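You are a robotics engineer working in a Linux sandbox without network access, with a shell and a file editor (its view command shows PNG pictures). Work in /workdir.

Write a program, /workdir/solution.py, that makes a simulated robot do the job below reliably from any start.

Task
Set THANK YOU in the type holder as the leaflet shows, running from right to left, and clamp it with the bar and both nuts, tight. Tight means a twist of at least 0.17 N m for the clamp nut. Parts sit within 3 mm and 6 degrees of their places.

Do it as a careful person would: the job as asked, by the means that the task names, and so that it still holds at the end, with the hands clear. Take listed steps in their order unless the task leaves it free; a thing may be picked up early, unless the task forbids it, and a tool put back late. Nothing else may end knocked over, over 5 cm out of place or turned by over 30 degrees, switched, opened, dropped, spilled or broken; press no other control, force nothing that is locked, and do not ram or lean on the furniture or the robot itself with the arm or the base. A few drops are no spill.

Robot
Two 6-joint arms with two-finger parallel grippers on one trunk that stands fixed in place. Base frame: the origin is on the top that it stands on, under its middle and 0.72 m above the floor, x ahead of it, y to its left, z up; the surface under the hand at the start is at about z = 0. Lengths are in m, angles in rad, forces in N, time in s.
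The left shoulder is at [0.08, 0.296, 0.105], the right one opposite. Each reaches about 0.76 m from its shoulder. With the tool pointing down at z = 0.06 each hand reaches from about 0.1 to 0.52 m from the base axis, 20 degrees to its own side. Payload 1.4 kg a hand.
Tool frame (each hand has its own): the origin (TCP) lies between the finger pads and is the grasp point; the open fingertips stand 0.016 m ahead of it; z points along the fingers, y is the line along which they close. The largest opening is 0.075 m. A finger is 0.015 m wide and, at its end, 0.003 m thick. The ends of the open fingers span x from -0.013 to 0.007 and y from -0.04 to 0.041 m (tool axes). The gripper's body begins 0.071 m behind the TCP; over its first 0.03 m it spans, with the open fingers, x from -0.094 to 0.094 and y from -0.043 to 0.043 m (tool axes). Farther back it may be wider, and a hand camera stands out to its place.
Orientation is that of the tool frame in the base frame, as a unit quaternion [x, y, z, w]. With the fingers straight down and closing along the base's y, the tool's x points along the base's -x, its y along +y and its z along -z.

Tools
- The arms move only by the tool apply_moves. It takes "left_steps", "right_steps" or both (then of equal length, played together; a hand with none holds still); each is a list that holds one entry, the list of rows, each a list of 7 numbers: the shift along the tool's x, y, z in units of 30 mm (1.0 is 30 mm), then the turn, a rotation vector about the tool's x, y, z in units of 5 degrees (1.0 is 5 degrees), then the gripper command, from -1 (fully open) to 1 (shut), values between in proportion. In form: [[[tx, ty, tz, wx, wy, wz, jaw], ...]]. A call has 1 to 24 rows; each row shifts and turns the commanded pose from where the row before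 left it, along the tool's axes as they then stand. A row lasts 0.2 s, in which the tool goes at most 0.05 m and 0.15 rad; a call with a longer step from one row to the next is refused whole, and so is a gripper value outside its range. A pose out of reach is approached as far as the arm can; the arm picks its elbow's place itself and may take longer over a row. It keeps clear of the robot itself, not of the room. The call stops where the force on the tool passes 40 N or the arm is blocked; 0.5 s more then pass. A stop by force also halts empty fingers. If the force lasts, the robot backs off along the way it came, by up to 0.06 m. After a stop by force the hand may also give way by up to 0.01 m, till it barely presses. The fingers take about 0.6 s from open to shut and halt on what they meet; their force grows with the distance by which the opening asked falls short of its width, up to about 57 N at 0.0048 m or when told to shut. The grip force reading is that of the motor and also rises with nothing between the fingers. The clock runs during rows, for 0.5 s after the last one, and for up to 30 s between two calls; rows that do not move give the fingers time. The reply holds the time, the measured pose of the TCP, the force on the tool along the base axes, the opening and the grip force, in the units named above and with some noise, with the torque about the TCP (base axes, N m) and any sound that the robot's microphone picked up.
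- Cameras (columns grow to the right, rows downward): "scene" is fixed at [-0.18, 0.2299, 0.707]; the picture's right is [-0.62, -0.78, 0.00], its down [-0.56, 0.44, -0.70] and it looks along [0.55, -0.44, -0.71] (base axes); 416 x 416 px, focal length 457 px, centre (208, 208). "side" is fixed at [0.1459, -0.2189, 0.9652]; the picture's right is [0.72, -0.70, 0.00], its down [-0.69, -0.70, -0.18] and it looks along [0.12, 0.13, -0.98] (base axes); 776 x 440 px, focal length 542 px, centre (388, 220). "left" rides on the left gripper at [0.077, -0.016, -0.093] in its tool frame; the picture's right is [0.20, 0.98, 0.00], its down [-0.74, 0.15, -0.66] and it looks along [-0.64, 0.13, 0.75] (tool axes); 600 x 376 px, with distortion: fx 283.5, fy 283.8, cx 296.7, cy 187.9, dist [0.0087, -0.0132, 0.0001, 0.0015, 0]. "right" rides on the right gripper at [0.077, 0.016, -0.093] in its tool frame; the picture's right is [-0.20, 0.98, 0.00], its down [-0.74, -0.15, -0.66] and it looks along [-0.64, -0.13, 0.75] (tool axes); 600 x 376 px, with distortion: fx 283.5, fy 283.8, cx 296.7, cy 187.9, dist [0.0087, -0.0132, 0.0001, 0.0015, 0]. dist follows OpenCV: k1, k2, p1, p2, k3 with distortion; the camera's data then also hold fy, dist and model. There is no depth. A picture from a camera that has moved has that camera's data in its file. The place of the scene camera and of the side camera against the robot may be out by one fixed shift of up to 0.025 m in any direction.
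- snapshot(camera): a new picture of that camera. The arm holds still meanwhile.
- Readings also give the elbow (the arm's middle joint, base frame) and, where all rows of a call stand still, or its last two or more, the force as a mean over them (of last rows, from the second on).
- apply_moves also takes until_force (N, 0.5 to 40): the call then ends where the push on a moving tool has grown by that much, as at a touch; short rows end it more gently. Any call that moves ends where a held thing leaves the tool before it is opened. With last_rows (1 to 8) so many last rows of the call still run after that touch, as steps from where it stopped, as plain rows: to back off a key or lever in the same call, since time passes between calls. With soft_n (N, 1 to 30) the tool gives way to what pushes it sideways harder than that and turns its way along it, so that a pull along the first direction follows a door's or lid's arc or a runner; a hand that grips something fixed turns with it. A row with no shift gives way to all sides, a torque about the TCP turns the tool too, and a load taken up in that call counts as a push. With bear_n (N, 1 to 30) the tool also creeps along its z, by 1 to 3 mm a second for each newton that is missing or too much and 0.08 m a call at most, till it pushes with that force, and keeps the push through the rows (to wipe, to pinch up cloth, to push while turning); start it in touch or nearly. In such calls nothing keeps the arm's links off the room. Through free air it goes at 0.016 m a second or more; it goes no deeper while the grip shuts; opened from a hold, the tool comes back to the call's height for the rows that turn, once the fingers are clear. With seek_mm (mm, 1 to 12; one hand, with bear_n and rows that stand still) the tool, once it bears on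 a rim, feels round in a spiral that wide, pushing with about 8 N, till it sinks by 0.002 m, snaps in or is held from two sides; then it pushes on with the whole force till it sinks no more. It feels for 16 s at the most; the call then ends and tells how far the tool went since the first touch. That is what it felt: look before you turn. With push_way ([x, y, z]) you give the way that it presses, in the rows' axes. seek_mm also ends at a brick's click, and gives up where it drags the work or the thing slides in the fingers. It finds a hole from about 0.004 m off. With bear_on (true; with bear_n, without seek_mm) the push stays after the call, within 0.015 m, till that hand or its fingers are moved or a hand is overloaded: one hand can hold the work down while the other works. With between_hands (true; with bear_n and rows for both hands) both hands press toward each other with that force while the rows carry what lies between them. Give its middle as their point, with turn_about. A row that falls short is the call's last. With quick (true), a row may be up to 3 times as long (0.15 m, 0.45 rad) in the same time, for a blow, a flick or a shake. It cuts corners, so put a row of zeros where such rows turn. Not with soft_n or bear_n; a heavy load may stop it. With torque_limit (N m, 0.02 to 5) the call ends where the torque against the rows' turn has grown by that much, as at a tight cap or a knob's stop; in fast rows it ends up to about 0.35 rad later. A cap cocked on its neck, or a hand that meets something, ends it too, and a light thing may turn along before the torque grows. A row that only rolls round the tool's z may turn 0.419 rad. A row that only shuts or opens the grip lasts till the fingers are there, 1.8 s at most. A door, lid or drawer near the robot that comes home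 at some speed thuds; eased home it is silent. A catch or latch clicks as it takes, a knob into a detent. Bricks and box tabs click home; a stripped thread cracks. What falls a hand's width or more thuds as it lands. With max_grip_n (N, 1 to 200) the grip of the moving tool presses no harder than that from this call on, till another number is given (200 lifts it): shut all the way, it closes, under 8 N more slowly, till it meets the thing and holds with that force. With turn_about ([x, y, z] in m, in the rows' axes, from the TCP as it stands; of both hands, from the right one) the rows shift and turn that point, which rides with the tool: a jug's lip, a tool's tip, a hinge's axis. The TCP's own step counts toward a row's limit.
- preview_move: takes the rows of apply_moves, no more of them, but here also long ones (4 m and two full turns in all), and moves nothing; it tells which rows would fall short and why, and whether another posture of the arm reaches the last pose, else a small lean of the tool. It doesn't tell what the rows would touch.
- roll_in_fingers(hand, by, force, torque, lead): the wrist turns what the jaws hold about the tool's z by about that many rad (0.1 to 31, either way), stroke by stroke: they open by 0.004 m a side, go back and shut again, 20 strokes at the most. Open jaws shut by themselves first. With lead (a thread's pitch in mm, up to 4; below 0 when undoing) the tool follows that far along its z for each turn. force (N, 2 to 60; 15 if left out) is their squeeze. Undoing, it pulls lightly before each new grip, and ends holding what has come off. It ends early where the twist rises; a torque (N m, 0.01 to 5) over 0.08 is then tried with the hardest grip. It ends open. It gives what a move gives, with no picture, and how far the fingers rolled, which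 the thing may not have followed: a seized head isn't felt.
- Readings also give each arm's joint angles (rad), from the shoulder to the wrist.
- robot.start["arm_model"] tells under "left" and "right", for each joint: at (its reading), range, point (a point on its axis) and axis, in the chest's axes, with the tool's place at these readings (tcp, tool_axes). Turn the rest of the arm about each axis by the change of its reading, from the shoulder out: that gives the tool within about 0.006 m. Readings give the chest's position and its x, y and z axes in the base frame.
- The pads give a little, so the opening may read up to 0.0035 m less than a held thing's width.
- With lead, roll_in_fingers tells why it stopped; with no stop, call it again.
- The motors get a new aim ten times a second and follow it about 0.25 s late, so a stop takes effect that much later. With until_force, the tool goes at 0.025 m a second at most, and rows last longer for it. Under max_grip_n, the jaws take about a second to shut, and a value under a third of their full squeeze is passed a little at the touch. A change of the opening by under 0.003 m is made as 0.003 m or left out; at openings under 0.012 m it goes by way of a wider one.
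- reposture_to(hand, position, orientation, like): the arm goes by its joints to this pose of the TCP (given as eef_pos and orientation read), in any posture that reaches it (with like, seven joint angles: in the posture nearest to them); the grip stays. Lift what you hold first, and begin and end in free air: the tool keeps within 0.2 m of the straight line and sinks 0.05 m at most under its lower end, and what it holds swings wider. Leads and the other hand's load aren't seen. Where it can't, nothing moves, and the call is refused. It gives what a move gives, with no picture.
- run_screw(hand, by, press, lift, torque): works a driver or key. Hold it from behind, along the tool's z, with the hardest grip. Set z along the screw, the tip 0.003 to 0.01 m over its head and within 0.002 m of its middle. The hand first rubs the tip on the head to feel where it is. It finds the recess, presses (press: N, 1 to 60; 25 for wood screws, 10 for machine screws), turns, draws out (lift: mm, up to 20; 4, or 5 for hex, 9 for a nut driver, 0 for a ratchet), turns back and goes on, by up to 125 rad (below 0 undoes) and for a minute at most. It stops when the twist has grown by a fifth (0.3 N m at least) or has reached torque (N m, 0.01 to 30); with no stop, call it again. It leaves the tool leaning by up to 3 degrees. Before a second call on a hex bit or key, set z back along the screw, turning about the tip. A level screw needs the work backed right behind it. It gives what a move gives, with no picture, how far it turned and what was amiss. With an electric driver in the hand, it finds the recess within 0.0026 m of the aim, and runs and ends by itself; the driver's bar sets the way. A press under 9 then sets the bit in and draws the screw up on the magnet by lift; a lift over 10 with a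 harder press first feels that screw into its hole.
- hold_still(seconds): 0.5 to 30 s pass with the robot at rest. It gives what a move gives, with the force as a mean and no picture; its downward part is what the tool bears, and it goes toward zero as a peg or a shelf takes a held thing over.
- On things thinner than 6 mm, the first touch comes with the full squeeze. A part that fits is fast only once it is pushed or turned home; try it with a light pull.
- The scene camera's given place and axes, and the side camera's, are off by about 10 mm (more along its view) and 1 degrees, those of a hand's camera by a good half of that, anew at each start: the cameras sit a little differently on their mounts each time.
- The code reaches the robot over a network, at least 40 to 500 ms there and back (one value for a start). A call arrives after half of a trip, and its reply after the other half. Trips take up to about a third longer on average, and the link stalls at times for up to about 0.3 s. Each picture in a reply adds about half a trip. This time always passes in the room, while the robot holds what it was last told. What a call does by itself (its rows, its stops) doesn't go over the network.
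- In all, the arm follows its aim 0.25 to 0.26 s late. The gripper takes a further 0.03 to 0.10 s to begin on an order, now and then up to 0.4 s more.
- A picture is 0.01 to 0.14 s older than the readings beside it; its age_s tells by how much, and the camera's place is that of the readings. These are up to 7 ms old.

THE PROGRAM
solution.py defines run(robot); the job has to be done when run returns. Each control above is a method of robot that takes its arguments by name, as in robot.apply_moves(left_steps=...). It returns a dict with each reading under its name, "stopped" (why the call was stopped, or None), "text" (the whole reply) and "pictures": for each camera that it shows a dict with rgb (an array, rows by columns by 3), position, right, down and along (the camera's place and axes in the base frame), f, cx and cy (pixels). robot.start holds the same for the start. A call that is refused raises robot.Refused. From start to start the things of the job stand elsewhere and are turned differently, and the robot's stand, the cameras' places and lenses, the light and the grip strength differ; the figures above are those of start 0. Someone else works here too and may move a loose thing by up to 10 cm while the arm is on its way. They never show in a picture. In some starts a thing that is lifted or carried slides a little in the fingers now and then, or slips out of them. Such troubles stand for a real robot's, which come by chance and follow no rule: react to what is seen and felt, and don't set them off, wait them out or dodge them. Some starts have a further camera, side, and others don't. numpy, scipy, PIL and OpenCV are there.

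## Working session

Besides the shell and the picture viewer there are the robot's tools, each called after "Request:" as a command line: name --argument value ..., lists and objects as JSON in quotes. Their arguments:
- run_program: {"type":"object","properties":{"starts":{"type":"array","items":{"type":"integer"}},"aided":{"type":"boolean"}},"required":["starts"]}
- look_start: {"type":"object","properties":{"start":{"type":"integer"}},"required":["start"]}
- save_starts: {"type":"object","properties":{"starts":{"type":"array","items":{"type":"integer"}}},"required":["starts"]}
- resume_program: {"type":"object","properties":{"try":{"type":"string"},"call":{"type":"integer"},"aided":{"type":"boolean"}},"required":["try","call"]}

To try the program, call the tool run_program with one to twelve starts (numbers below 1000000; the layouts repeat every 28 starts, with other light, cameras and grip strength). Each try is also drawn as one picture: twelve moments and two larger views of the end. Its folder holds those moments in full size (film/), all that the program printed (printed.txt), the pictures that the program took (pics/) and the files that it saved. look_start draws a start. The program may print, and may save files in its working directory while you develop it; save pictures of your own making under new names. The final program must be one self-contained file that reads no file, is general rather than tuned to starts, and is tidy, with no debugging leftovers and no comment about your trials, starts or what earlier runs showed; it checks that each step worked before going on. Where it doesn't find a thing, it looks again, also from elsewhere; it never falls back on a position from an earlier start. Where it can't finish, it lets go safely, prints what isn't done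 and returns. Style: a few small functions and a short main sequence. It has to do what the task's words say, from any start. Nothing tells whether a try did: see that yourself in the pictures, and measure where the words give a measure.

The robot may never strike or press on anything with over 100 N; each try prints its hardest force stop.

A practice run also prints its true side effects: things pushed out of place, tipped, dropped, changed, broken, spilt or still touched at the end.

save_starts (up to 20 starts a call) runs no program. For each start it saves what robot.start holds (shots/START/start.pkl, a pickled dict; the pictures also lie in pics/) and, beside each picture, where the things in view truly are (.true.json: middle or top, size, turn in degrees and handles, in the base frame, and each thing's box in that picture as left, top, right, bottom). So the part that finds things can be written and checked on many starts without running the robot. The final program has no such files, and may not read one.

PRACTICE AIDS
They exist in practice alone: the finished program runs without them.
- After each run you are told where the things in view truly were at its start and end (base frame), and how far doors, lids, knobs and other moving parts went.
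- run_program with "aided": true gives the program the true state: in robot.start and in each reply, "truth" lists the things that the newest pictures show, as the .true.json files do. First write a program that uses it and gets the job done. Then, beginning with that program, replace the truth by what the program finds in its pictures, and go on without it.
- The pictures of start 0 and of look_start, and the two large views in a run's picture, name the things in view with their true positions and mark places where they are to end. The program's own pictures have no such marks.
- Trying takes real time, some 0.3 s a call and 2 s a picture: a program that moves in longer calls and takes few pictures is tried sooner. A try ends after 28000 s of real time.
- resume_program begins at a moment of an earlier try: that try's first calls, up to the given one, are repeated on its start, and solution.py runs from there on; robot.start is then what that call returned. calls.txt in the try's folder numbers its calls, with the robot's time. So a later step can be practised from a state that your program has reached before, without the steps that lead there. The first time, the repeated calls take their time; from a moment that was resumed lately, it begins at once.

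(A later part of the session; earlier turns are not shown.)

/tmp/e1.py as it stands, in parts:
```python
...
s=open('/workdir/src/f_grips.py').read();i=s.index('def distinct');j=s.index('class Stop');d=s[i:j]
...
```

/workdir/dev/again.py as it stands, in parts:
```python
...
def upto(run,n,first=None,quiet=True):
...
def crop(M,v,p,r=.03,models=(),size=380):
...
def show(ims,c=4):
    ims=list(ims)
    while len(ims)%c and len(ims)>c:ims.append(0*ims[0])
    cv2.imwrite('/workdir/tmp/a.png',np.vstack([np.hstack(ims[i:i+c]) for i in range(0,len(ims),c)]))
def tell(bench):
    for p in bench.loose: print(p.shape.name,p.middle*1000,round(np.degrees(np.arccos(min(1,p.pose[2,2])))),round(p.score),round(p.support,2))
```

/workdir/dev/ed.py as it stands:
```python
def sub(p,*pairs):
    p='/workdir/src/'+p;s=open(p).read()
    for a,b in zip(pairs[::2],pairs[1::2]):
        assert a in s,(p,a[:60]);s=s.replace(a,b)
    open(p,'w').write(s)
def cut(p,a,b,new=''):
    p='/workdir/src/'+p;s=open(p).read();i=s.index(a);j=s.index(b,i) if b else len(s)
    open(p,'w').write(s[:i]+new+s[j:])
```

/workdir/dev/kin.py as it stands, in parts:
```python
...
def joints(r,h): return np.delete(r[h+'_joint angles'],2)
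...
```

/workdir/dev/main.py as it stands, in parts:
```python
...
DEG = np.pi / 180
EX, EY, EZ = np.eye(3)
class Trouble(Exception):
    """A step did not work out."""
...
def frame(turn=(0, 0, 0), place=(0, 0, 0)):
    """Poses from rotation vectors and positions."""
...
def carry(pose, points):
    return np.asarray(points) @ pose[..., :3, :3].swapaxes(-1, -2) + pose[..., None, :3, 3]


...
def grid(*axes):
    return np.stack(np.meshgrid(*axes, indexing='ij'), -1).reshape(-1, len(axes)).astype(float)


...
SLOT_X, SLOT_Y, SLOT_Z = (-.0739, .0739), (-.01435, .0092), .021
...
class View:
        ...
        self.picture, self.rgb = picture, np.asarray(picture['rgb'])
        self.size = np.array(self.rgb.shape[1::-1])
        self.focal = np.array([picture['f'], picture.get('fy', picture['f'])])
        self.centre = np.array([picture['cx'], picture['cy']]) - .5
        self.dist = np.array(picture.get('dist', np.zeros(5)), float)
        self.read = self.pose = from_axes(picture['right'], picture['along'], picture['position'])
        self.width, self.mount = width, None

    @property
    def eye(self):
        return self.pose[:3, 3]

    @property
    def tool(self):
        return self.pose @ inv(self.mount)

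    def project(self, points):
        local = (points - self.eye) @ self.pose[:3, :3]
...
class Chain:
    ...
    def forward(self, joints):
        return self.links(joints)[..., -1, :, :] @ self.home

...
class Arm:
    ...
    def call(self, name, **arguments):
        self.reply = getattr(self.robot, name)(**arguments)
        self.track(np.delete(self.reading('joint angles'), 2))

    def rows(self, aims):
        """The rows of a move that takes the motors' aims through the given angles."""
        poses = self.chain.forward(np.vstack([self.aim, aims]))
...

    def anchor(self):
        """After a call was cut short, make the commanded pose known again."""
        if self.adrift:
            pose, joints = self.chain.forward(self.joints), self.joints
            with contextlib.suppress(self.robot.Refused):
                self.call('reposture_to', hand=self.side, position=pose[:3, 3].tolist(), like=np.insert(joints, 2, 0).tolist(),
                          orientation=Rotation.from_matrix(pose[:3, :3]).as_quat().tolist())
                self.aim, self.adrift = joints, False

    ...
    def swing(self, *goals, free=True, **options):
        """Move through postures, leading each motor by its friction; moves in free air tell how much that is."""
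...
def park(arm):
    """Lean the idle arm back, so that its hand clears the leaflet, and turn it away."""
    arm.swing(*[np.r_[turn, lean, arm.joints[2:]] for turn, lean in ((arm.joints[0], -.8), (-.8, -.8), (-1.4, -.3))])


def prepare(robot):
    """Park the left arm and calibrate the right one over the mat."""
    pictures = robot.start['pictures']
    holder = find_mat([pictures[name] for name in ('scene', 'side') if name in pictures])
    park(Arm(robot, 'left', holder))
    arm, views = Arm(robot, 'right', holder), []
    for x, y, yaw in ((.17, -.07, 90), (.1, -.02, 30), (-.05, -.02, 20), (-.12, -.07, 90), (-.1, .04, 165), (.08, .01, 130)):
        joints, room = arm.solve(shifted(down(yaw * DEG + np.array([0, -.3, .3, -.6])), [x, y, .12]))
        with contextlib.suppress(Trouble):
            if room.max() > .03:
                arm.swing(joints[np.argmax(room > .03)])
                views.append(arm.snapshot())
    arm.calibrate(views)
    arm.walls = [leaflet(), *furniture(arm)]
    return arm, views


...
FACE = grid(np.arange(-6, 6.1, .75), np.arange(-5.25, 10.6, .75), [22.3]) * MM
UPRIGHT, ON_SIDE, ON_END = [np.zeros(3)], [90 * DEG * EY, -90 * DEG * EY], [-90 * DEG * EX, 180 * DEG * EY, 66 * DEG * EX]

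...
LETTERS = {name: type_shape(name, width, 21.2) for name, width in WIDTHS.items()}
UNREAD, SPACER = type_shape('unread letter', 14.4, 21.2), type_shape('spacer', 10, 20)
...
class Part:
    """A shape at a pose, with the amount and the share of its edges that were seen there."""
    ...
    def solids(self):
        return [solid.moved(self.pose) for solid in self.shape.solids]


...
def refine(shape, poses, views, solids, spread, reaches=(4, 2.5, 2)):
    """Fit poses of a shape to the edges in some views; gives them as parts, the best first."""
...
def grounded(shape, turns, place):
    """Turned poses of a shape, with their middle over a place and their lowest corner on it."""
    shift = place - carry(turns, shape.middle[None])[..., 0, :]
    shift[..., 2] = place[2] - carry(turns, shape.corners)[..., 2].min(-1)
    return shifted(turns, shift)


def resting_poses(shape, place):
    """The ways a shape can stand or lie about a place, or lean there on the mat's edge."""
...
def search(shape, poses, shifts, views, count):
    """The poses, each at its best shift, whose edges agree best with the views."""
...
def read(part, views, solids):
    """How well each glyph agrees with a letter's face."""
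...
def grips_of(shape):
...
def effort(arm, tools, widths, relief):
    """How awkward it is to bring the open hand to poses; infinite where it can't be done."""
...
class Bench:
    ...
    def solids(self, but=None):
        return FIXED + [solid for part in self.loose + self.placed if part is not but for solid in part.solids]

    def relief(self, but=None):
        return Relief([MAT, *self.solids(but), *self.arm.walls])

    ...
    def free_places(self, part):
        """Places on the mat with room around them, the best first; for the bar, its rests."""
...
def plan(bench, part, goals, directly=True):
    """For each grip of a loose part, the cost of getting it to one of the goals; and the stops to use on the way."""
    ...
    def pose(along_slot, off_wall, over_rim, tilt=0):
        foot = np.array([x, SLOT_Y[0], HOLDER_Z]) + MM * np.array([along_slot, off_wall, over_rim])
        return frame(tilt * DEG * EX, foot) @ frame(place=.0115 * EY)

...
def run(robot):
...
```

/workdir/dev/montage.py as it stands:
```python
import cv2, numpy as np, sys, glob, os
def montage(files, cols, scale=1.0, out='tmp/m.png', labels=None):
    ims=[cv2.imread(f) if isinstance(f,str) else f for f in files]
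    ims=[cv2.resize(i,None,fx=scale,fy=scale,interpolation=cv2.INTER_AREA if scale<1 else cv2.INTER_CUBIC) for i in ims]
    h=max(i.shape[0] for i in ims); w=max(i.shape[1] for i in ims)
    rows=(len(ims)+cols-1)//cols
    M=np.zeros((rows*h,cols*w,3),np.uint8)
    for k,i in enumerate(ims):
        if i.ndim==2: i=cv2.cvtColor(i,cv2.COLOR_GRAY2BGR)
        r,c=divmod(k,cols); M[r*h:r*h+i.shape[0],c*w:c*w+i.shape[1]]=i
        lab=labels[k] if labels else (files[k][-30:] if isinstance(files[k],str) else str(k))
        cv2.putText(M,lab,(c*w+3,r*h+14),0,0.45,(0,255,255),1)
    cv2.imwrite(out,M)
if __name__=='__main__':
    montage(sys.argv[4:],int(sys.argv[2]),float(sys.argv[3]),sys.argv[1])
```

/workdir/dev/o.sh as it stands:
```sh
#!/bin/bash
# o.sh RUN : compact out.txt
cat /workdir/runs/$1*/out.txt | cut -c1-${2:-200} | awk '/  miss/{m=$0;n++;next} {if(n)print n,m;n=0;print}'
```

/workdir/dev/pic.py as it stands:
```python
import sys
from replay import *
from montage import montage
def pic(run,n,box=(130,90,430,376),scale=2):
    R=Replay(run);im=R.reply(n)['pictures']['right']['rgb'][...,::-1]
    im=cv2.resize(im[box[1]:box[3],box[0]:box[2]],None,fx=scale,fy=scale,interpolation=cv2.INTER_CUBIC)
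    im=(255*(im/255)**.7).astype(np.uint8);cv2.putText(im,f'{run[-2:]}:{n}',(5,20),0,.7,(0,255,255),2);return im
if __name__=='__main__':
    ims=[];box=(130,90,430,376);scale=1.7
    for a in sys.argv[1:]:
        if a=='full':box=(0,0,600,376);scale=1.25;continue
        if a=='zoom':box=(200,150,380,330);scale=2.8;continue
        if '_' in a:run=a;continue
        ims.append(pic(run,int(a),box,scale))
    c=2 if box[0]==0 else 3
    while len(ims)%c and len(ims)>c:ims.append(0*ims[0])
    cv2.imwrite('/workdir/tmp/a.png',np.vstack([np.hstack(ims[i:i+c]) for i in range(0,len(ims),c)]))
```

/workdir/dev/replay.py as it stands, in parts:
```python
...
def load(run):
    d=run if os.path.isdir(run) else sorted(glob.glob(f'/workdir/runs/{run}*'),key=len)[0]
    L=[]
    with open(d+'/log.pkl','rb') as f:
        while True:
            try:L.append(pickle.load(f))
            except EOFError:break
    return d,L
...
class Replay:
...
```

View /workdir/tmp/a.png

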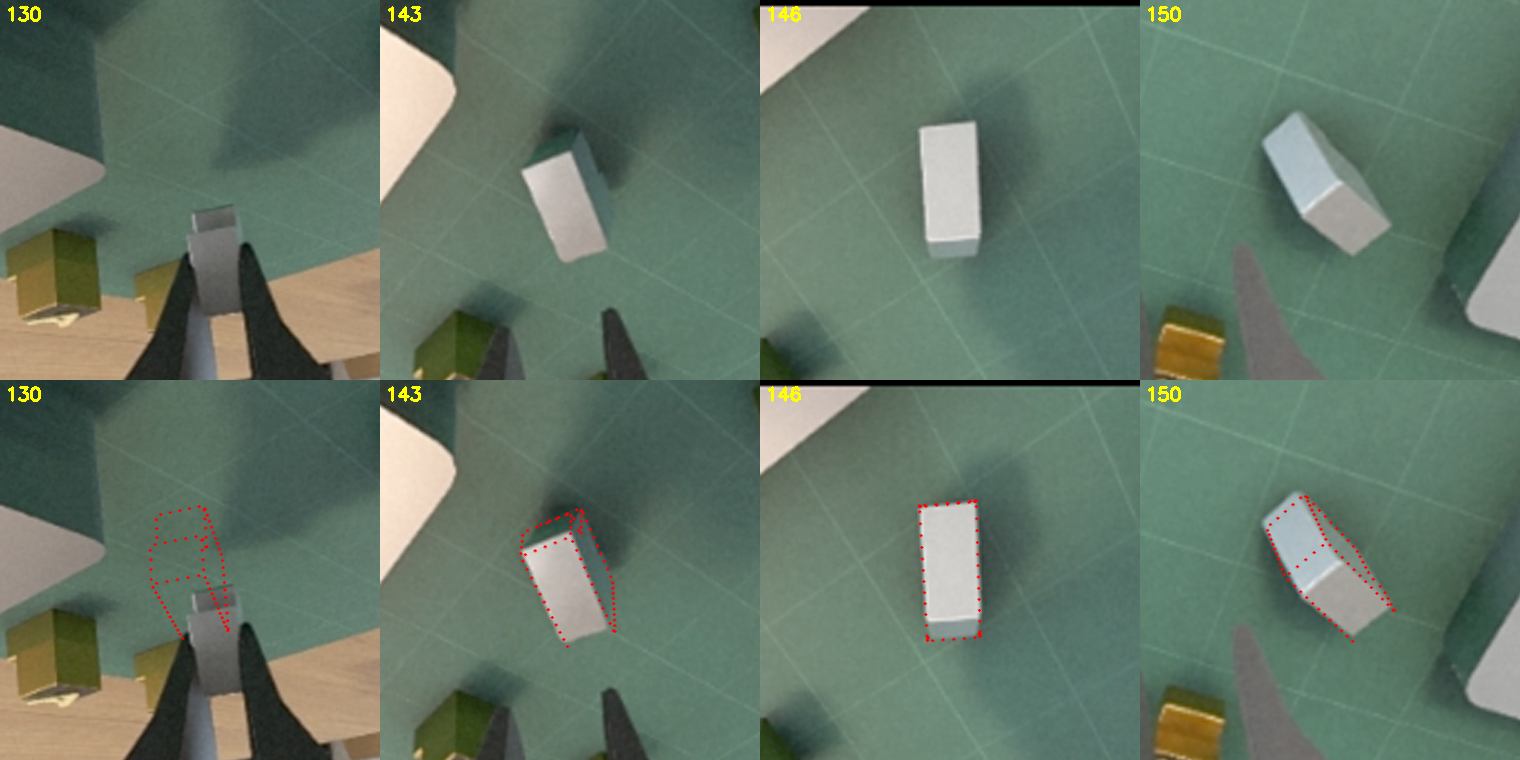

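```bash
cd /workdir/dev; cat > /tmp/q.py <<'E'
from again import *
for t in (1,2,5,6):
    R=Replay('031_start43');M,b,V=upto('031_start43',{1:103,2:678,5:798,6:1044}[t])
    print(t);print([(p.middle*1000,round(p.score),p.support) for p in b.loose if p.shape.name=='bar'])
M,b,V=upto('031_start43',183)
tell(b)
p=b.loose[0];print(b.free_places(p))
E
OMP_NUM_THREADS=1 python3 -c "exec(open('/tmp/q.py').read())"; cd ..;  w(){ dev/o.sh 031_start$1 150 | awk -v a=$2 -v b=$3 '{match($0,/\[[0-9]+\]/);n=substr($0,RSTART+1,RLENGTH-2)+0; if(n>=a&&n<=b)print}'; }; w 43 0 67;  w 43 104 225; w 33 217 262
```

```text
1
[(array([ -6.89, 109.82,  24.21]), 629, np.float64(0.8339862235425274))]
2
[(array([ 2.27, 42.71, 18.84]), 197, np.float64(0.5883655067967847))]
5
[(array([ 2.27, 42.71, 18.84]), 197, np.float64(0.5883655067967847))]
6
[(array([ -4.8 , 107.6 ,  16.13]), 396, np.float64(0.7884060374971693))]
O [-170.    -42.74   19.24] 0 83 0.57
Y [235.95 -56.46  18.82] 0 46 0.72
U [-154.09   90.03   19.07] 0 176 0.76
K [-220.08   17.36   19.22] 0 141 0.72
nut [-181.9   136.85   11.88] 0 101 0.85
N [196.05  59.19  19.22] 0 143 0.72
spacer [-271.73  201.36   10.15] 0 55 0.7
nut [167.22 125.82  12.06] 0 86 0.79
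H [-169.94   17.31   19.27] 0 141 0.73
A [164.81 -66.64  18.97] 0 169 0.74
bar [ 1.19 40.33 16.49] 126 200 0.68
unread letter [284.15  31.45   6.23] 90 59 0.63
[[ 0.    0.11  0.01]
 [ 0.17  0.    0.01]
 [-0.17 -0.04  0.01]]
[16] [0.78 0.78 0.78 0.78 0.78 0.78 0.78]
[67] examine True None H [-170.     17.39   19.44] 0 143 0.72 4
[67] examine True None K [-219.98   17.4    19.22] 0 140 0.73 4
[67] examine True None O [-170.09  -42.71   19.2 ] 0 148 0.72 4
[67] examine True None U [-153.96   90.2    19.05] 0 160 0.75 4
[67] examine True None A [164.72 -66.59  19.04] 0 157 0.74 4
[67] examine True None N [196.16  59.3   19.18] 0 141 0.68 4
[67] examine True None Y [235.48 -56.46  19.05] 1 138 0.73 4
[67] examine True None nut [167.2  125.84  12.11] 0 94 0.86 4
[67] examine True None spacer [283.7   31.59   7.28] 88 47 0.64 4
[67] examine True None nut [-181.83  136.92   12.2 ] 0 88 0.86 4
[67] examine True None spacer [-271.56  201.07   10.25] 0 63 0.66 4
[67] examine True None spacer [247.54 157.08  18.26] 0 119 0.85 4
[67] CHECKPOINT 0 call 67 t 109.8
Traceback (most recent call last):
  File "solution.py", line 1722, in run
    try: _run(lg)
         ~~~~^^^^
  File "solution.py", line 1688, in run
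    attempt(steps[0][1], bench, *steps[0][2:])
    ~~~~~~~^^^^^^^^^^^^^^^^^^^^^^^^^^^^^^^^^^^
  File "solution.py", line 1502, in attempt
    return step(bench, *arguments)
  File "solution.py", line 1521, in seat_type
    goal = fetch(bench, ROW[index], frame(place=[[x, np.mean(SLOT_Y), SLOT_Z]]))
  File "solution.py", line 1464, in fetch
    part = bench.find(shape)
  File "solution.py", line 1326, in find
    self.inspect(part)
    ~~~~~~~~~~~~^^^^^^
  File "solution.py", line 1308, in inspect
    self.scan(views, part.middle, .06)
    ~~~~~~~~~^^^^^^^^^^^^^^^^^^^^^^^^^
  File "solution.py", line 1282, in scan
    places = suspects(views, self.solids(), self.arm.walls)
  File "solution.py", line 1045, in suspects
    colours, counts = mosaic(views)
                      ~~~~~~^^^^^^^
  File "solution.py", line 1011, in mosaic
    return total / (counts[..., None] + 1e-9), counts
                    ~~~~~~^^^^^^^^^^^
TypeError: 'int' object is not subscriptable
[171] examine True H H [-169.94   17.31   19.27] 0 141 0.73 4
[171] examine True A A [164.81 -66.64  18.97] 0 169 0.74 4
[171] examine True U U [-154.09   90.03   19.07] 0 176 0.76 4
[171] examine True O O [-170.    -42.74   19.24] 0 83 0.57 4
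[171] examine True nut nut [167.22 125.82  12.06] 0 86 0.79 4
[171] examine True nut nut [-181.9   136.85   11.88] 0 101 0.85 4
[171] examine True K K [-220.08   17.36   19.22] 0 141 0.72 4
[171] examine True N N [196.05  59.19  19.22] 0 143 0.72 4
[171] examine True spacer spacer [-271.73  201.36   10.15] 0 55 0.7 3
[171] examine True Y Y [235.95 -56.46  18.82] 0 46 0.72 2
[171] examine True spacer unread letter [284.03  31.46   6.2 ] 89 67 0.65 4
[182] examine True unread letter unread letter [284.15  31.45   6.23] 90 59 0.63 3
[182] plan unread letter 48 13.757374721950434 0.24537574801032833 tool z [ 0.11 -0.01 -0.99] [-16.33   2.5   16.05]
[185] sight unread letter [-0.4  -0.04 -0.17 -0.2  -0.55  0.14] 14 0.55 0.71
5 [190]   miss [ 0.7   1.43  5.37 -0.21 -0.12 -0.13]
[192] sight unread letter [ 0.24 -0.01 -0.16 -0.06 -0.67  0.05] 14 0.54 0.7
4 [196]   miss [ 0.25 -0.21 -0.72 -0.01 -0.35  0.21]
[200] hold unread letter [-0.42  0.04  0.5   0.48 -2.28  0.05] 22 24 0.75 0.017
[203] set_down 13.449091334683045 [ 10.6 110.   15.2] [-1.  0.  0.] [-0.07 -0.01 -1.  ]
[204] hold unread letter [-0.38 -0.27  0.16  1.   -0.92 -0.22] 20 21 0.72 0.017
5 [209]   miss [-3.32 -9.59 12.88 -1.58 -0.15  0.04]
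[223] examine False unread letter spacer [  2.13 110.84  20.14] 176 9 0.4 3
[217] sight spacer [-1.28 -0.26 -0.08 -0.17 -0.05  0.55] 20 0.75 0.68
[217] CHECKPOINT 1 call 217 t 418.1
[226] examine True unread letter unread letter [282.87  59.84   6.62] 89 52 0.65 3
[226] plan unread letter 48 11.065886383888381 1.376214813699375 tool z [ 0.32  0.01 -0.95] [-14.71   2.5   14.59]
[229] sight unread letter [ -0.57 -11.19  -0.11  -0.03  -0.59  -1.68] 16 0.56 0.52
4 [233]   miss [ 0.14 -0.52 -1.52  0.25  0.64 -0.09]
[234] sight unread letter [ 0.44 -1.19 -0.26 -0.53 -0.63 -1.06] 17 0.58 0.52
1 [235]   miss [ 0.57 -0.02  0.56  0.05  0.16  0.34]
[239] hold unread letter [ 1.18  1.01  0.76  1.03 -3.05  1.  ] 19 28 0.82 0.0168
[241] set_down 8.743513871008485 [164.7   19.18  15.2 ] [ 0.5  -0.87  0.  ] [ 0.15 -0.22 -0.96]
[242] hold unread letter [-0.45 -0.16 -0.72  0.04  2.63 -0.34] 28 30 0.83 0.0168
5 [247]   miss [-1.79  2.05 14.56  0.91 -0.5  -0.21]
[262] examine False unread letter spacer [173.03  18.39  18.64] 176 -4 0.32 3
```

```bash
cd /workdir/dev; cat > /tmp/q.py <<'E'
from again import *
R=Replay('031_start30')
print(R.start['left_joint angles'],R.start['right_joint angles'],R.start['left_eef_pos'],R.start['right_eef_pos'])
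print(np.array(R.start['arm_model']['left']['range']))
for n in (1,2):
    if n<len(R.L):print(len(R.L[n][1]['left_steps'][0]),R.L[n][2]['text'][:900])
for r in ('011_start2','031_start31'):
  R=Replay(r);print(R.start['left_joint angles'],[ (e[0],e[2].get('left_joint angles')) for e in R.L[1:4]])
E
python3 -c "exec(open('/tmp/q.py').read())"; python3 truth.py | grep -E '^(2|4|6|13|27) ' | cut -c1-420
```

```text
[0.009, 0.442, 0.0, 1.325, 1.389, 1.555, 0.017] [0.01, 0.452, 0.0, 1.288, 1.424, 1.555, 0.016] [0.3975, 0.2938, 0.1156] [0.3975, -0.2929, 0.1214]
[[-2.58  3.02]
 [-1.54  2.06]
 [ 0.    0.  ]
 [ 0.03  3.05]
 [-1.54  1.54]
 [ 0.03  3.11]
 [-2.06  2.06]]
2 [0.29, -0.25] -90.0 B [ 0. 45.] -90.0 16 _(-155,-175,122,off) _(-220,78,0) _(282,99,-12,T90,off) bar(0,120,0) nut(-150,137,-153) nut(204,144,88) a(155,-61,9) h(-160,14,86) k(-220,18,0) n(170,78,0) o(-155,-39,93) t(279,62,-3,off) u(-109,82,54) y(295,-36,82,T90,off)
4 [0.311, -0.113] -45.0 B [ 0. 45.] -45.0 16 _(-152,-200,157,off) _(-220,77,0) _(289,108,135,T90,off) bar(12,199,178,T138,off) nut(-182,136,0) nut(213,98,16) a(170,-42,0) h(-170,17,0) k(-220,18,0) n(136,82,-87) o(-168,-66,-2) t(250,22,8) u(-170,78,0) y(221,-42,0)
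6 [0.311, -0.184] -45.0 B [ 0. 45.] -45.0 16 _(-192,-88,74,off) _(-221,78,0) _(250,82,107) bar(0,120,0) nut(-182,137,0) nut(163,168,-116) a(170,-42,0) h(-151,8,136) k(-220,18,0) n(146,72,160) o(-170,-42,0) t(263,-27,-33) u(-107,65,24) y(238,-66,12)
13 [0.311, -0.184] -45.0 B [ 0. 45.] -45.0 16 _(-215,-89,-79,off) _(-221,78,0) _(276,44,176,off) bar(-13,105,-17,T3) nut(-151,173,-28,T41,off) nut(168,175,-96,T32,off) a(177,-18,105) h(-170,18,0) k(-220,18,0) n(167,65,-6) o(-146,-53,163) t(221,37,-59) u(-165,71,-113) y(226,-66,60)
27 [0.276, -0.219] -45.0 B [-0. 45.] -45.0 16 _(-179,-95,-102,T90,off) _(-220,77,0) _(263,116,155) bar(46,163,-4) nut(-166,173,9,T41,off) nut(117,185,-140,off) a(170,-42,0) h(-170,17,0) k(-220,18,0) n(148,49,-95) o(-170,-42,0) t(234,33,132) u(-145,88,33) y(220,-43,0)Traceback (most recent call last):
  File "<string>", line 1, in <module>
    exec(open('/tmp/q.py').read())
    ~~~~^^^^^^^^^^^^^^^^^^^^^^^^^^
  File "<string>", line 6, in <module>
KeyError: 'left_steps'
```

View /workdir/runs/031_start30/film.png

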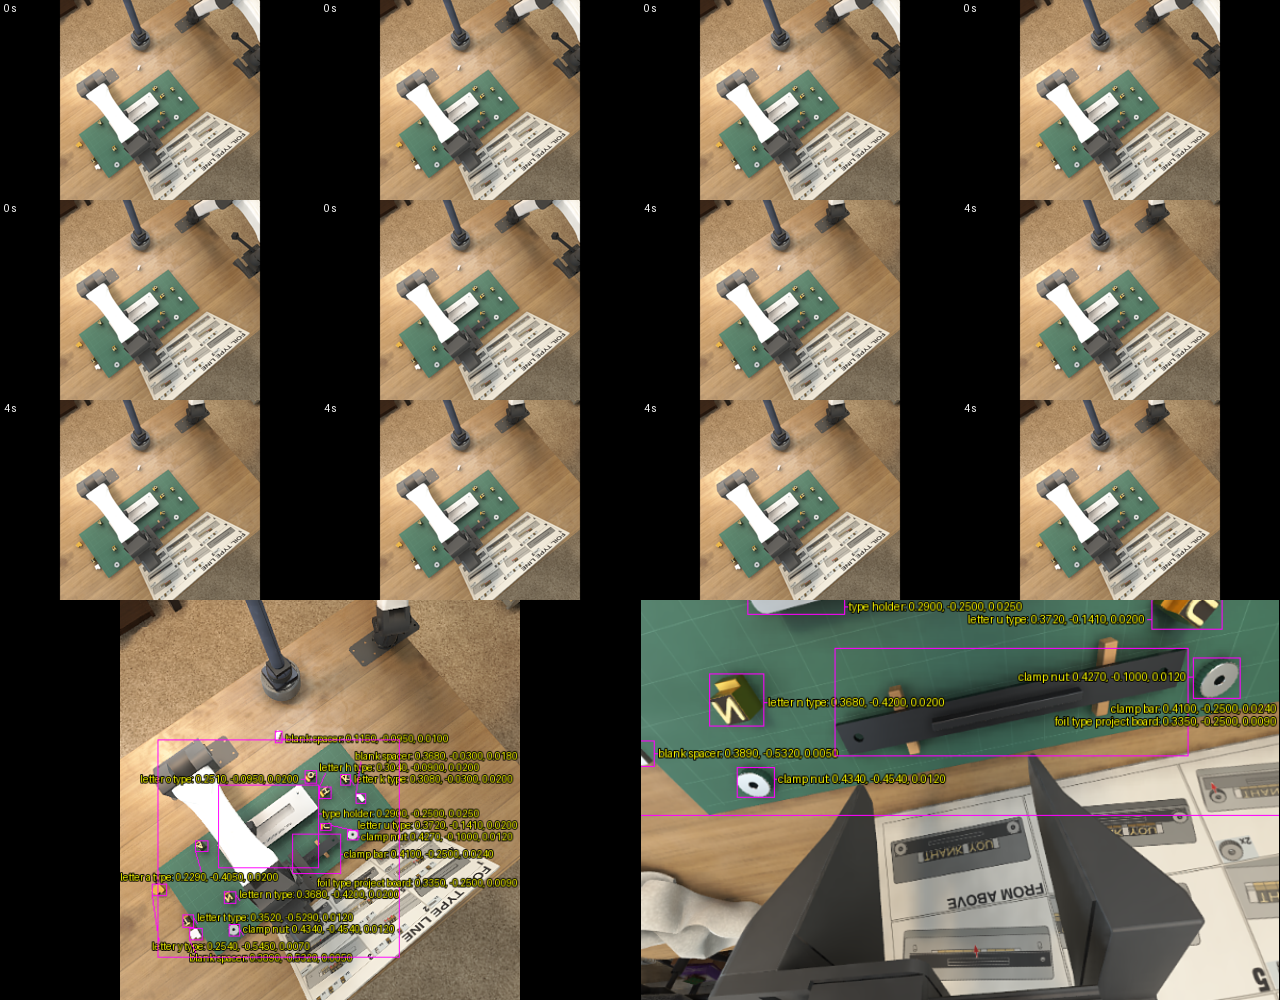

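```bash
cd /workdir/dev; cat > /tmp/q.py <<'E'
from again import *
for r in ('031_start30','031_start31','031_start33','031_start43'):
  R=Replay(r);print(R.start['left_joint angles'],[ (e[0],len(e[1].get('left_steps',[[]])[0]),e[2].get('left_joint angles')) for e in R.L[1:4]])
R=Replay('031_start30');print(R.L[2][2]['text'][:500])
E
python3 -c "exec(open('/tmp/q.py').read())"
```

```text
[0.009, 0.442, 0.0, 1.325, 1.389, 1.555, 0.017] [('reposture_to', 0, [0.01, 0.442, 0.0, 1.325, 1.389, 1.555, 0.017]), ('apply_moves', 14, [0.496, -0.705, 0.0, 1.295, 1.426, 1.972, 0.213])]
[-0.271, 0.063, 0.0, 1.808, 1.278, 1.56, -0.255] [('reposture_to', 0, [-0.271, 0.063, 0.0, 1.808, 1.278, 1.56, -0.255]), ('apply_moves', 23, [-1.398, -0.276, 0.0, 1.81, 1.269, 1.573, -0.264]), ('reposture_to', 0, [-1.398, -0.276, 0.0, 1.81, 1.269, 1.573, -0.264])]
[0.194, 0.065, 0.0, 1.756, 1.323, 1.555, 0.185] [('reposture_to', 0, [0.194, 0.065, 0.0, 1.756, 1.323, 1.555, 0.185]), ('apply_moves', 14, [-0.426, -0.82, 0.0, 1.747, 1.33, 1.557, 0.183]), ('apply_moves', 13, [-1.401, -0.281, 0.0, 1.751, 1.321, 1.559, 0.18])]
[0.009, 0.438, 0.0, 1.33, 1.388, 1.557, 0.014] [('reposture_to', 0, [0.01, 0.438, 0.0, 1.33, 1.386, 1.555, 0.014]), ('apply_moves', 14, [-0.398, -0.82, 0.0, 1.326, 1.384, 1.532, 0.002]), ('apply_moves', 13, [-1.414, -0.29, 0.0, 1.325, 1.403, 1.576, 0.012])]
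time_s: 4.2
left_eef_pos: [0.1967, 0.2901, 0.4049]
left_orientation: [0.012, 0.835, -0.023, 0.549]
left_ft_force: [0.0, 0.0, 1.1]
left_wrist_torque: [0.01, -0.06, -0.1]
left_gripper_width: 0.0749
left_grip_force: 0.0
left_joint angles: [0.496, -0.705, 0.0, 1.295, 1.426, 1.972, 0.213]
left_elbow: [-0.0729, 0.372, 0.3061]
left hand out of reach, approached as far as the arm can: row 10 (row 10: joint 4 at its end (1 is at the shoulder); short by 0.032 m and 0.105 rad)
right_eef_pos: [0.3976, -0.29
```

```bash
cd /workdir/dev; cat > /tmp/q.py <<'E'
from again import *
import time
M,b,V=upto('031_start49',150)
p=[q for q in b.loose if q.shape.name=='spacer' and q.pose[2,2]<-.9][0]
views=[V[k] for k in (143,146,150)];solids=b.solids(p)+[M.MAT]
place=p.middle
shifts = M.grid(*[np.arange(-9, 10, 1.8) * .001] * 2, [0])
P=M.resting_poses(M.SPACER,place);print(len(P))
poses=M.search(M.SPACER,P,shifts,views,40)
for q in poses:
    r=M.refine(M.SPACER,q[None],views,solids,M.LOOSE,(3,2))[0]
    print(q[2,:3],'->',r.pose[2,:3],round(r.score),round(r.support,2),r.middle*1000)
E
OMP_NUM_THREADS=1 python3 -c "exec(open('/tmp/q.py').read())" | head -42
```

```text
216
[-0.  0. -1.] -> [ 0.    0.19 -0.98] 38 0.57 [155.35  23.82  19.6 ]
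[0. 0. 1.] -> [ 0.   -0.02  1.  ] 20 0.45 [157.96  22.41  19.62]
[0.   0.91 0.41] -> [-0.02  0.94  0.34] 29 0.54 [157.18  22.56  19.52]
[0. 0. 1.] -> [-0.01  0.22  0.97] 19 0.44 [155.21  23.96  19.36]
[-0.  0. -1.] -> [-0.01 -0.16 -0.99] 21 0.47 [154.99  24.02  19.79]
[ 0. -1.  0.] -> [ 0.01 -1.   -0.05] 25 0.48 [154.95  24.03  21.25]
[ 0. -1.  0.] -> [-0.   -1.   -0.05] 8 0.4 [158.52  22.23  18.41]
[0.   0.91 0.41] -> [0.   0.97 0.26] 11 0.41 [155.3   23.79  21.26]
[ 0. -1.  0.] -> [-0.02 -1.   -0.04] -6 0.32 [155.59  29.01  19.96]
[1. 0. 0.] -> [ 0.99 -0.13 -0.11] -8 0.3 [158.72  27.67  13.74]
[0.   0.91 0.41] -> [0.   0.93 0.38] -15 0.26 [157.32  23.69  21.24]
[0.   0.91 0.41] -> [0.04 0.92 0.4 ] -22 0.24 [155.14  27.17  23.36]
[ 0. -1.  0.] -> [-0.03 -1.   -0.01] -20 0.22 [153.89  30.58  19.29]
[-1.  0.  0.] -> [-1.   -0.05  0.01] -20 0.24 [157.57  25.6   12.07]
[ 0. -1.  0.] -> [ 0.04 -1.    0.05] -18 0.24 [148.82  26.78  19.33]
[-0.  0. -1.] -> [ 0.03  0.01 -1.  ] -4 0.32 [155.74  24.96  16.72]
[-1.  0.  0.] -> [-1.    0.03  0.  ] -22 0.24 [162.59  25.35  13.69]
[-0.  0. -1.] -> [-0.02  0.06 -1.  ] -16 0.24 [160.61  23.75  17.27]
[-1.  0.  0.] -> [-1.   -0.01  0.07] -19 0.25 [158.83  28.78  13.06]
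[0. 0. 1.] -> [-0.05  0.03  1.  ] -21 0.24 [155.51  25.14  17.32]
[0.   0.91 0.41] -> [0.03 0.92 0.38] -28 0.19 [160.    19.27  21.67]
[ 0. -1.  0.] -> [ 0.02 -1.   -0.08] -23 0.23 [151.94  24.02  20.08]
[-1.  0.  0.] -> [-1.   -0.04  0.03] -21 0.22 [155.72  26.82  12.34]
[-1.  0.  0.] -> [-1.    0.    0.09] -23 0.22 [159.68  21.95  12.78]
[0. 0. 1.] -> [0.01 0.04 1.  ] -26 0.23 [151.54  25.71  17.97]
[0. 0. 1.] -> [-0.03  0.04  1.  ] -29 0.2 [162.66  25.45  17.48]
[-1.  0.  0.] -> [-1.    0.01  0.06] -21 0.21 [157.25  28.03  12.01]
[1. 0. 0.] -> [ 1.   -0.02  0.01] -27 0.18 [153.59  32.5   12.47]
[1. 0. 0.] -> [ 0.99 -0.04 -0.12] -13 0.27 [158.78  28.96  12.52]
[-1.  0.  0.] -> [-0.99 -0.12  0.01] -19 0.24 [156.    28.8   13.44]
[1. 0. 0.] -> [ 1.    0.01 -0.03] -27 0.19 [157.54  27.4   12.84]
[0.   0.91 0.41] -> [-0.03  0.89  0.45] -26 0.2 [152.81  24.73  22.07]
[-0.  0. -1.] -> [-0.04  0.04 -1.  ] -24 0.22 [152.17  25.19  17.82]
[ 0. -1.  0.] -> [-0.06 -1.    0.  ] -25 0.2 [164.39  16.47  19.23]
[1. 0. 0.] -> [1.   0.04 0.02] -29 0.21 [153.54  30.66  13.85]
[ 0. -1.  0.] -> [ 0.   -1.   -0.09] -22 0.23 [153.73  29.76  20.6 ]
[-0.  0. -1.] -> [-0.02  0.07 -1.  ] -29 0.18 [156.59  19.05  18.33]
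[1. 0. 0.] -> [ 1.   -0.    0.08] -29 0.21 [156.28  24.06  13.81]
[1. 0. 0.] -> [ 1.    0.01 -0.  ] -28 0.21 [155.72  25.59  13.58]
[ 0. -1.  0.] -> [-0.1  -0.99  0.06] -29 0.19 [161.26  26.61  19.36]
```

```bash
cd /workdir/dev; cat > /tmp/q.py <<'E'
from again import *
import time
M,b,V=upto('031_start49',150)
p=[q for q in b.loose if q.shape.name=='spacer' and q.pose[2,2]<-.9][0]
views=[V[k] for k in (143,146,150)];solids=b.solids(p)+[M.MAT]
place=p.middle
shifts = M.grid(*[np.arange(-9, 10, 1.8) * .001] * 2, [0])
yaw=np.arctan2(p.pose[1,0],p.pose[0,0])
T=np.array([M.frame((yaw+s)*M.EZ)@M.frame(a*M.DEG*M.EX) for a in range(0,360,8) for s in (0,np.pi)])
P=M.grounded(M.SPACER,T,np.r_[place[:2],.008])
poses=M.search(M.SPACER,P,shifts,views,16)
rs=M.refine(M.SPACER,poses,views,solids,M.LOOSE,(3,2))
for r in rs[:8]:print(r.pose[2,:3],np.degrees(np.arctan2(r.pose[2,1],r.pose[2,2])),round(r.score),round(r.support,2),r.middle*1000,M.carry(r.pose,M.SPACER.corners)[:,2].min())
show([crop(M,v,p.middle,.025,[r]) for r in rs[:2] for v in views],3)
E
OMP_NUM_THREADS=1 python3 -c "exec(open('/tmp/q.py').read())" | head -42; tail -30 ../runs/031_start49/printed.txt | cut -c1-300
```

```text
[-0.    0.9  -0.44] 116.3032258647032 77 0.83 [156.85  23.05  18.49] 0.008230765484013863
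[-0.    0.9  -0.44] 116.18152771447534 76 0.83 [156.83  23.07  18.5 ] 0.008251222730993636
[ 0.    0.89 -0.46] 117.70452295390453 68 0.77 [157.09  22.9   18.61] 0.008204153344424776
[ 0.    0.46 -0.89] 152.76943376878322 51 0.65 [154.74  24.12  19.49] 0.007624367802959452
[-0.   -0.36  0.93] -21.34759352449427 51 0.6 [157.7   22.54  21.14] 0.007622074503657565
[ 0.    0.32 -0.95] 161.16716169153173 44 0.62 [156.27  23.25  19.52] 0.007958208698511791
[-0.01 -0.36 -0.93] -159.204205219047 41 0.59 [156.38  23.3   20.2 ] 0.0067237598641906975
[ 0.   -0.9  -0.45] -116.48209155972224 38 0.57 [154.87  24.11  22.82] 0.00805013969648213
real 2732 cpu 640 | [1315] Stopped, as there is no way to grip the spacer. Not done: the spacer at place 11 from the right, the bar, the right nut, the left nut.
```

View /workdir/tmp/a.png

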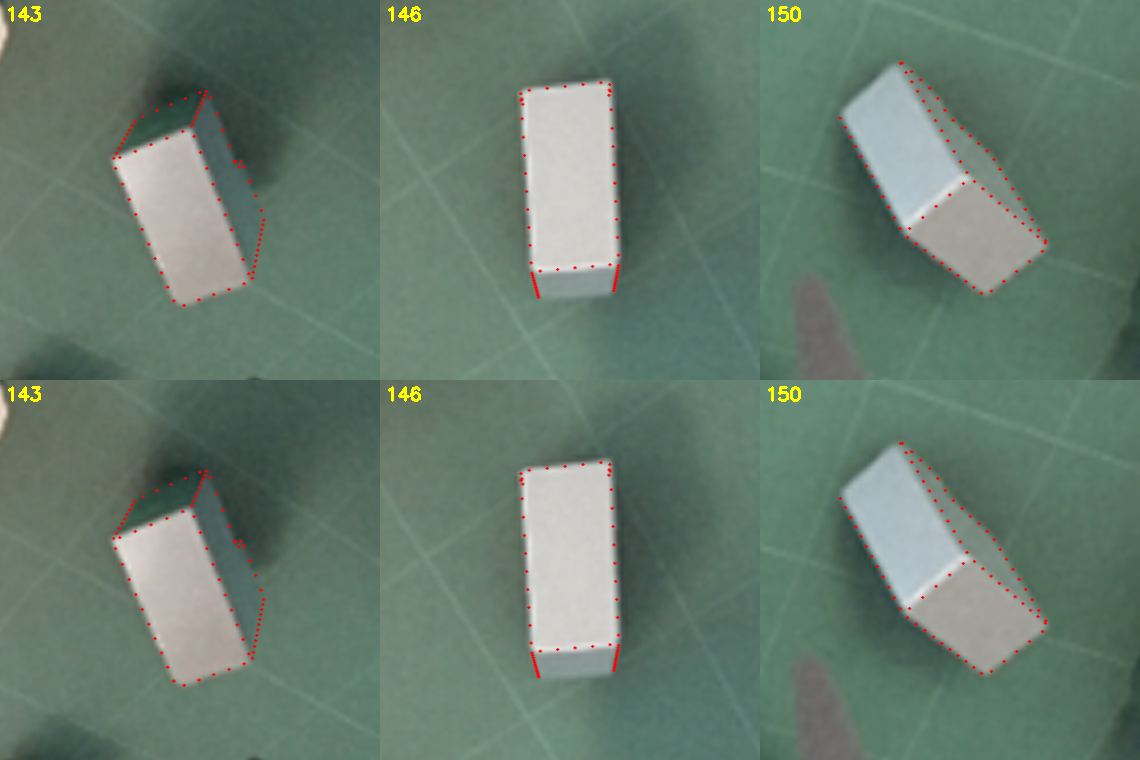

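```bash
cd /workdir; cp -r src tmp/src_bak2
cd dev; cat >> again.py <<'E'
def bench_of(run,tag):
    import main as M
    R=Replay(run);SH={s.name:s for s in [*M.LETTERS.values(),M.UNREAD,M.SPACER,M.NUT,M.BAR]}
    class U(pickle.Unpickler):
        def persistent_load(s,k): return R if k=='robot' else SH.get(k) or M.__dict__[k]
    return U(open(f'{R.d}/state_{tag}.pkl','rb')).load()
E
python3 - <<'E'
from ed import *
sub('e_parts.py','66 * DEG * EX]','114 * DEG * EX]')
sub('c_arm.py','''        self.reply = getattr(self.robot, name)(**arguments)
''','''        try:
            self.reply = getattr(self.robot, name)(**arguments)
        except self.robot.Refused as refusal:
            raise Trouble(f'a move is refused ({refusal})') from None
''')
cut('c_arm.py','    def anchor(self):','    @property\n    def posture','''    def jump(self, joints):
        """Go to a posture by the joints, if that can be done."""
        pose = self.chain.forward(joints)
        with contextlib.suppress(Trouble):
            self.call('reposture_to', hand=self.side, position=pose[:3, 3].tolist(), like=np.insert(joints, 2, 0).tolist(),
                      orientation=Rotation.from_matrix(pose[:3, :3]).as_quat().tolist())
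            self.aim, self.adrift = joints, False

    def anchor(self):
        """After a call was cut short, make the commanded pose known again."""
        if self.adrift:
            self.jump(self.joints)

''')
cut('d_motion.py','    arm.swing(*[np.r_[turn, lean','\n\ndef prepare','''    for turn, lean in ((arm.joints[0], -.8), (-.8, -.8), (-1.4, -.3)):
        arm.jump(np.r_[turn, lean, arm.chain.rest[2:]])
''')
E
python3 build.py none; cat > /tmp/q.py <<'E'
from again import *
from main import *
import time
b=bench_of('031_start49',2)
for shape in (SPACER,LETTERS['K']):
  for k,rest in enumerate(shape.rests):
    out=[]
    for yaw in (0,50,100,170,260):
        p=Part(shape,grounded(shape,frame(yaw*DEG*EZ)@rest,np.array([.16,.02,.008])));b.loose.append(p)
        with contextlib.redirect_stdout(io.StringIO()): c,st=plan(b,p,frame(place=[[0,np.mean(SLOT_Y),SLOT_Z]]))
        out.append((round(c.min(),1),len(st)));b.loose.remove(p)
    print(shape.name,k,[(float(a),n) for a,n in out],flush=True)
E
time OMP_NUM_THREADS=1 python3 -c "exec(open('/tmp/q.py').read())"
```

```text
1685 lines
spacer 0 [(3.9, 0), (6.1, 12), (5.2, 12), (0.9, 0), (6.1, 12)]
spacer 1 [(10.2, 48), (9.8, 48), (inf, 144), (inf, 144), (7.0, 48)]
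spacer 2 [(12.6, 48), (14.2, 144), (11.0, 48), (14.1, 144), (14.9, 144)]
spacer 3 [(13.5, 144), (13.1, 144), (18.6, 144), (13.5, 144), (13.8, 144)]
Still running in the background as job /tmp/bash_jobs.1000/8b1b6d05b415 (pid 8930).
```

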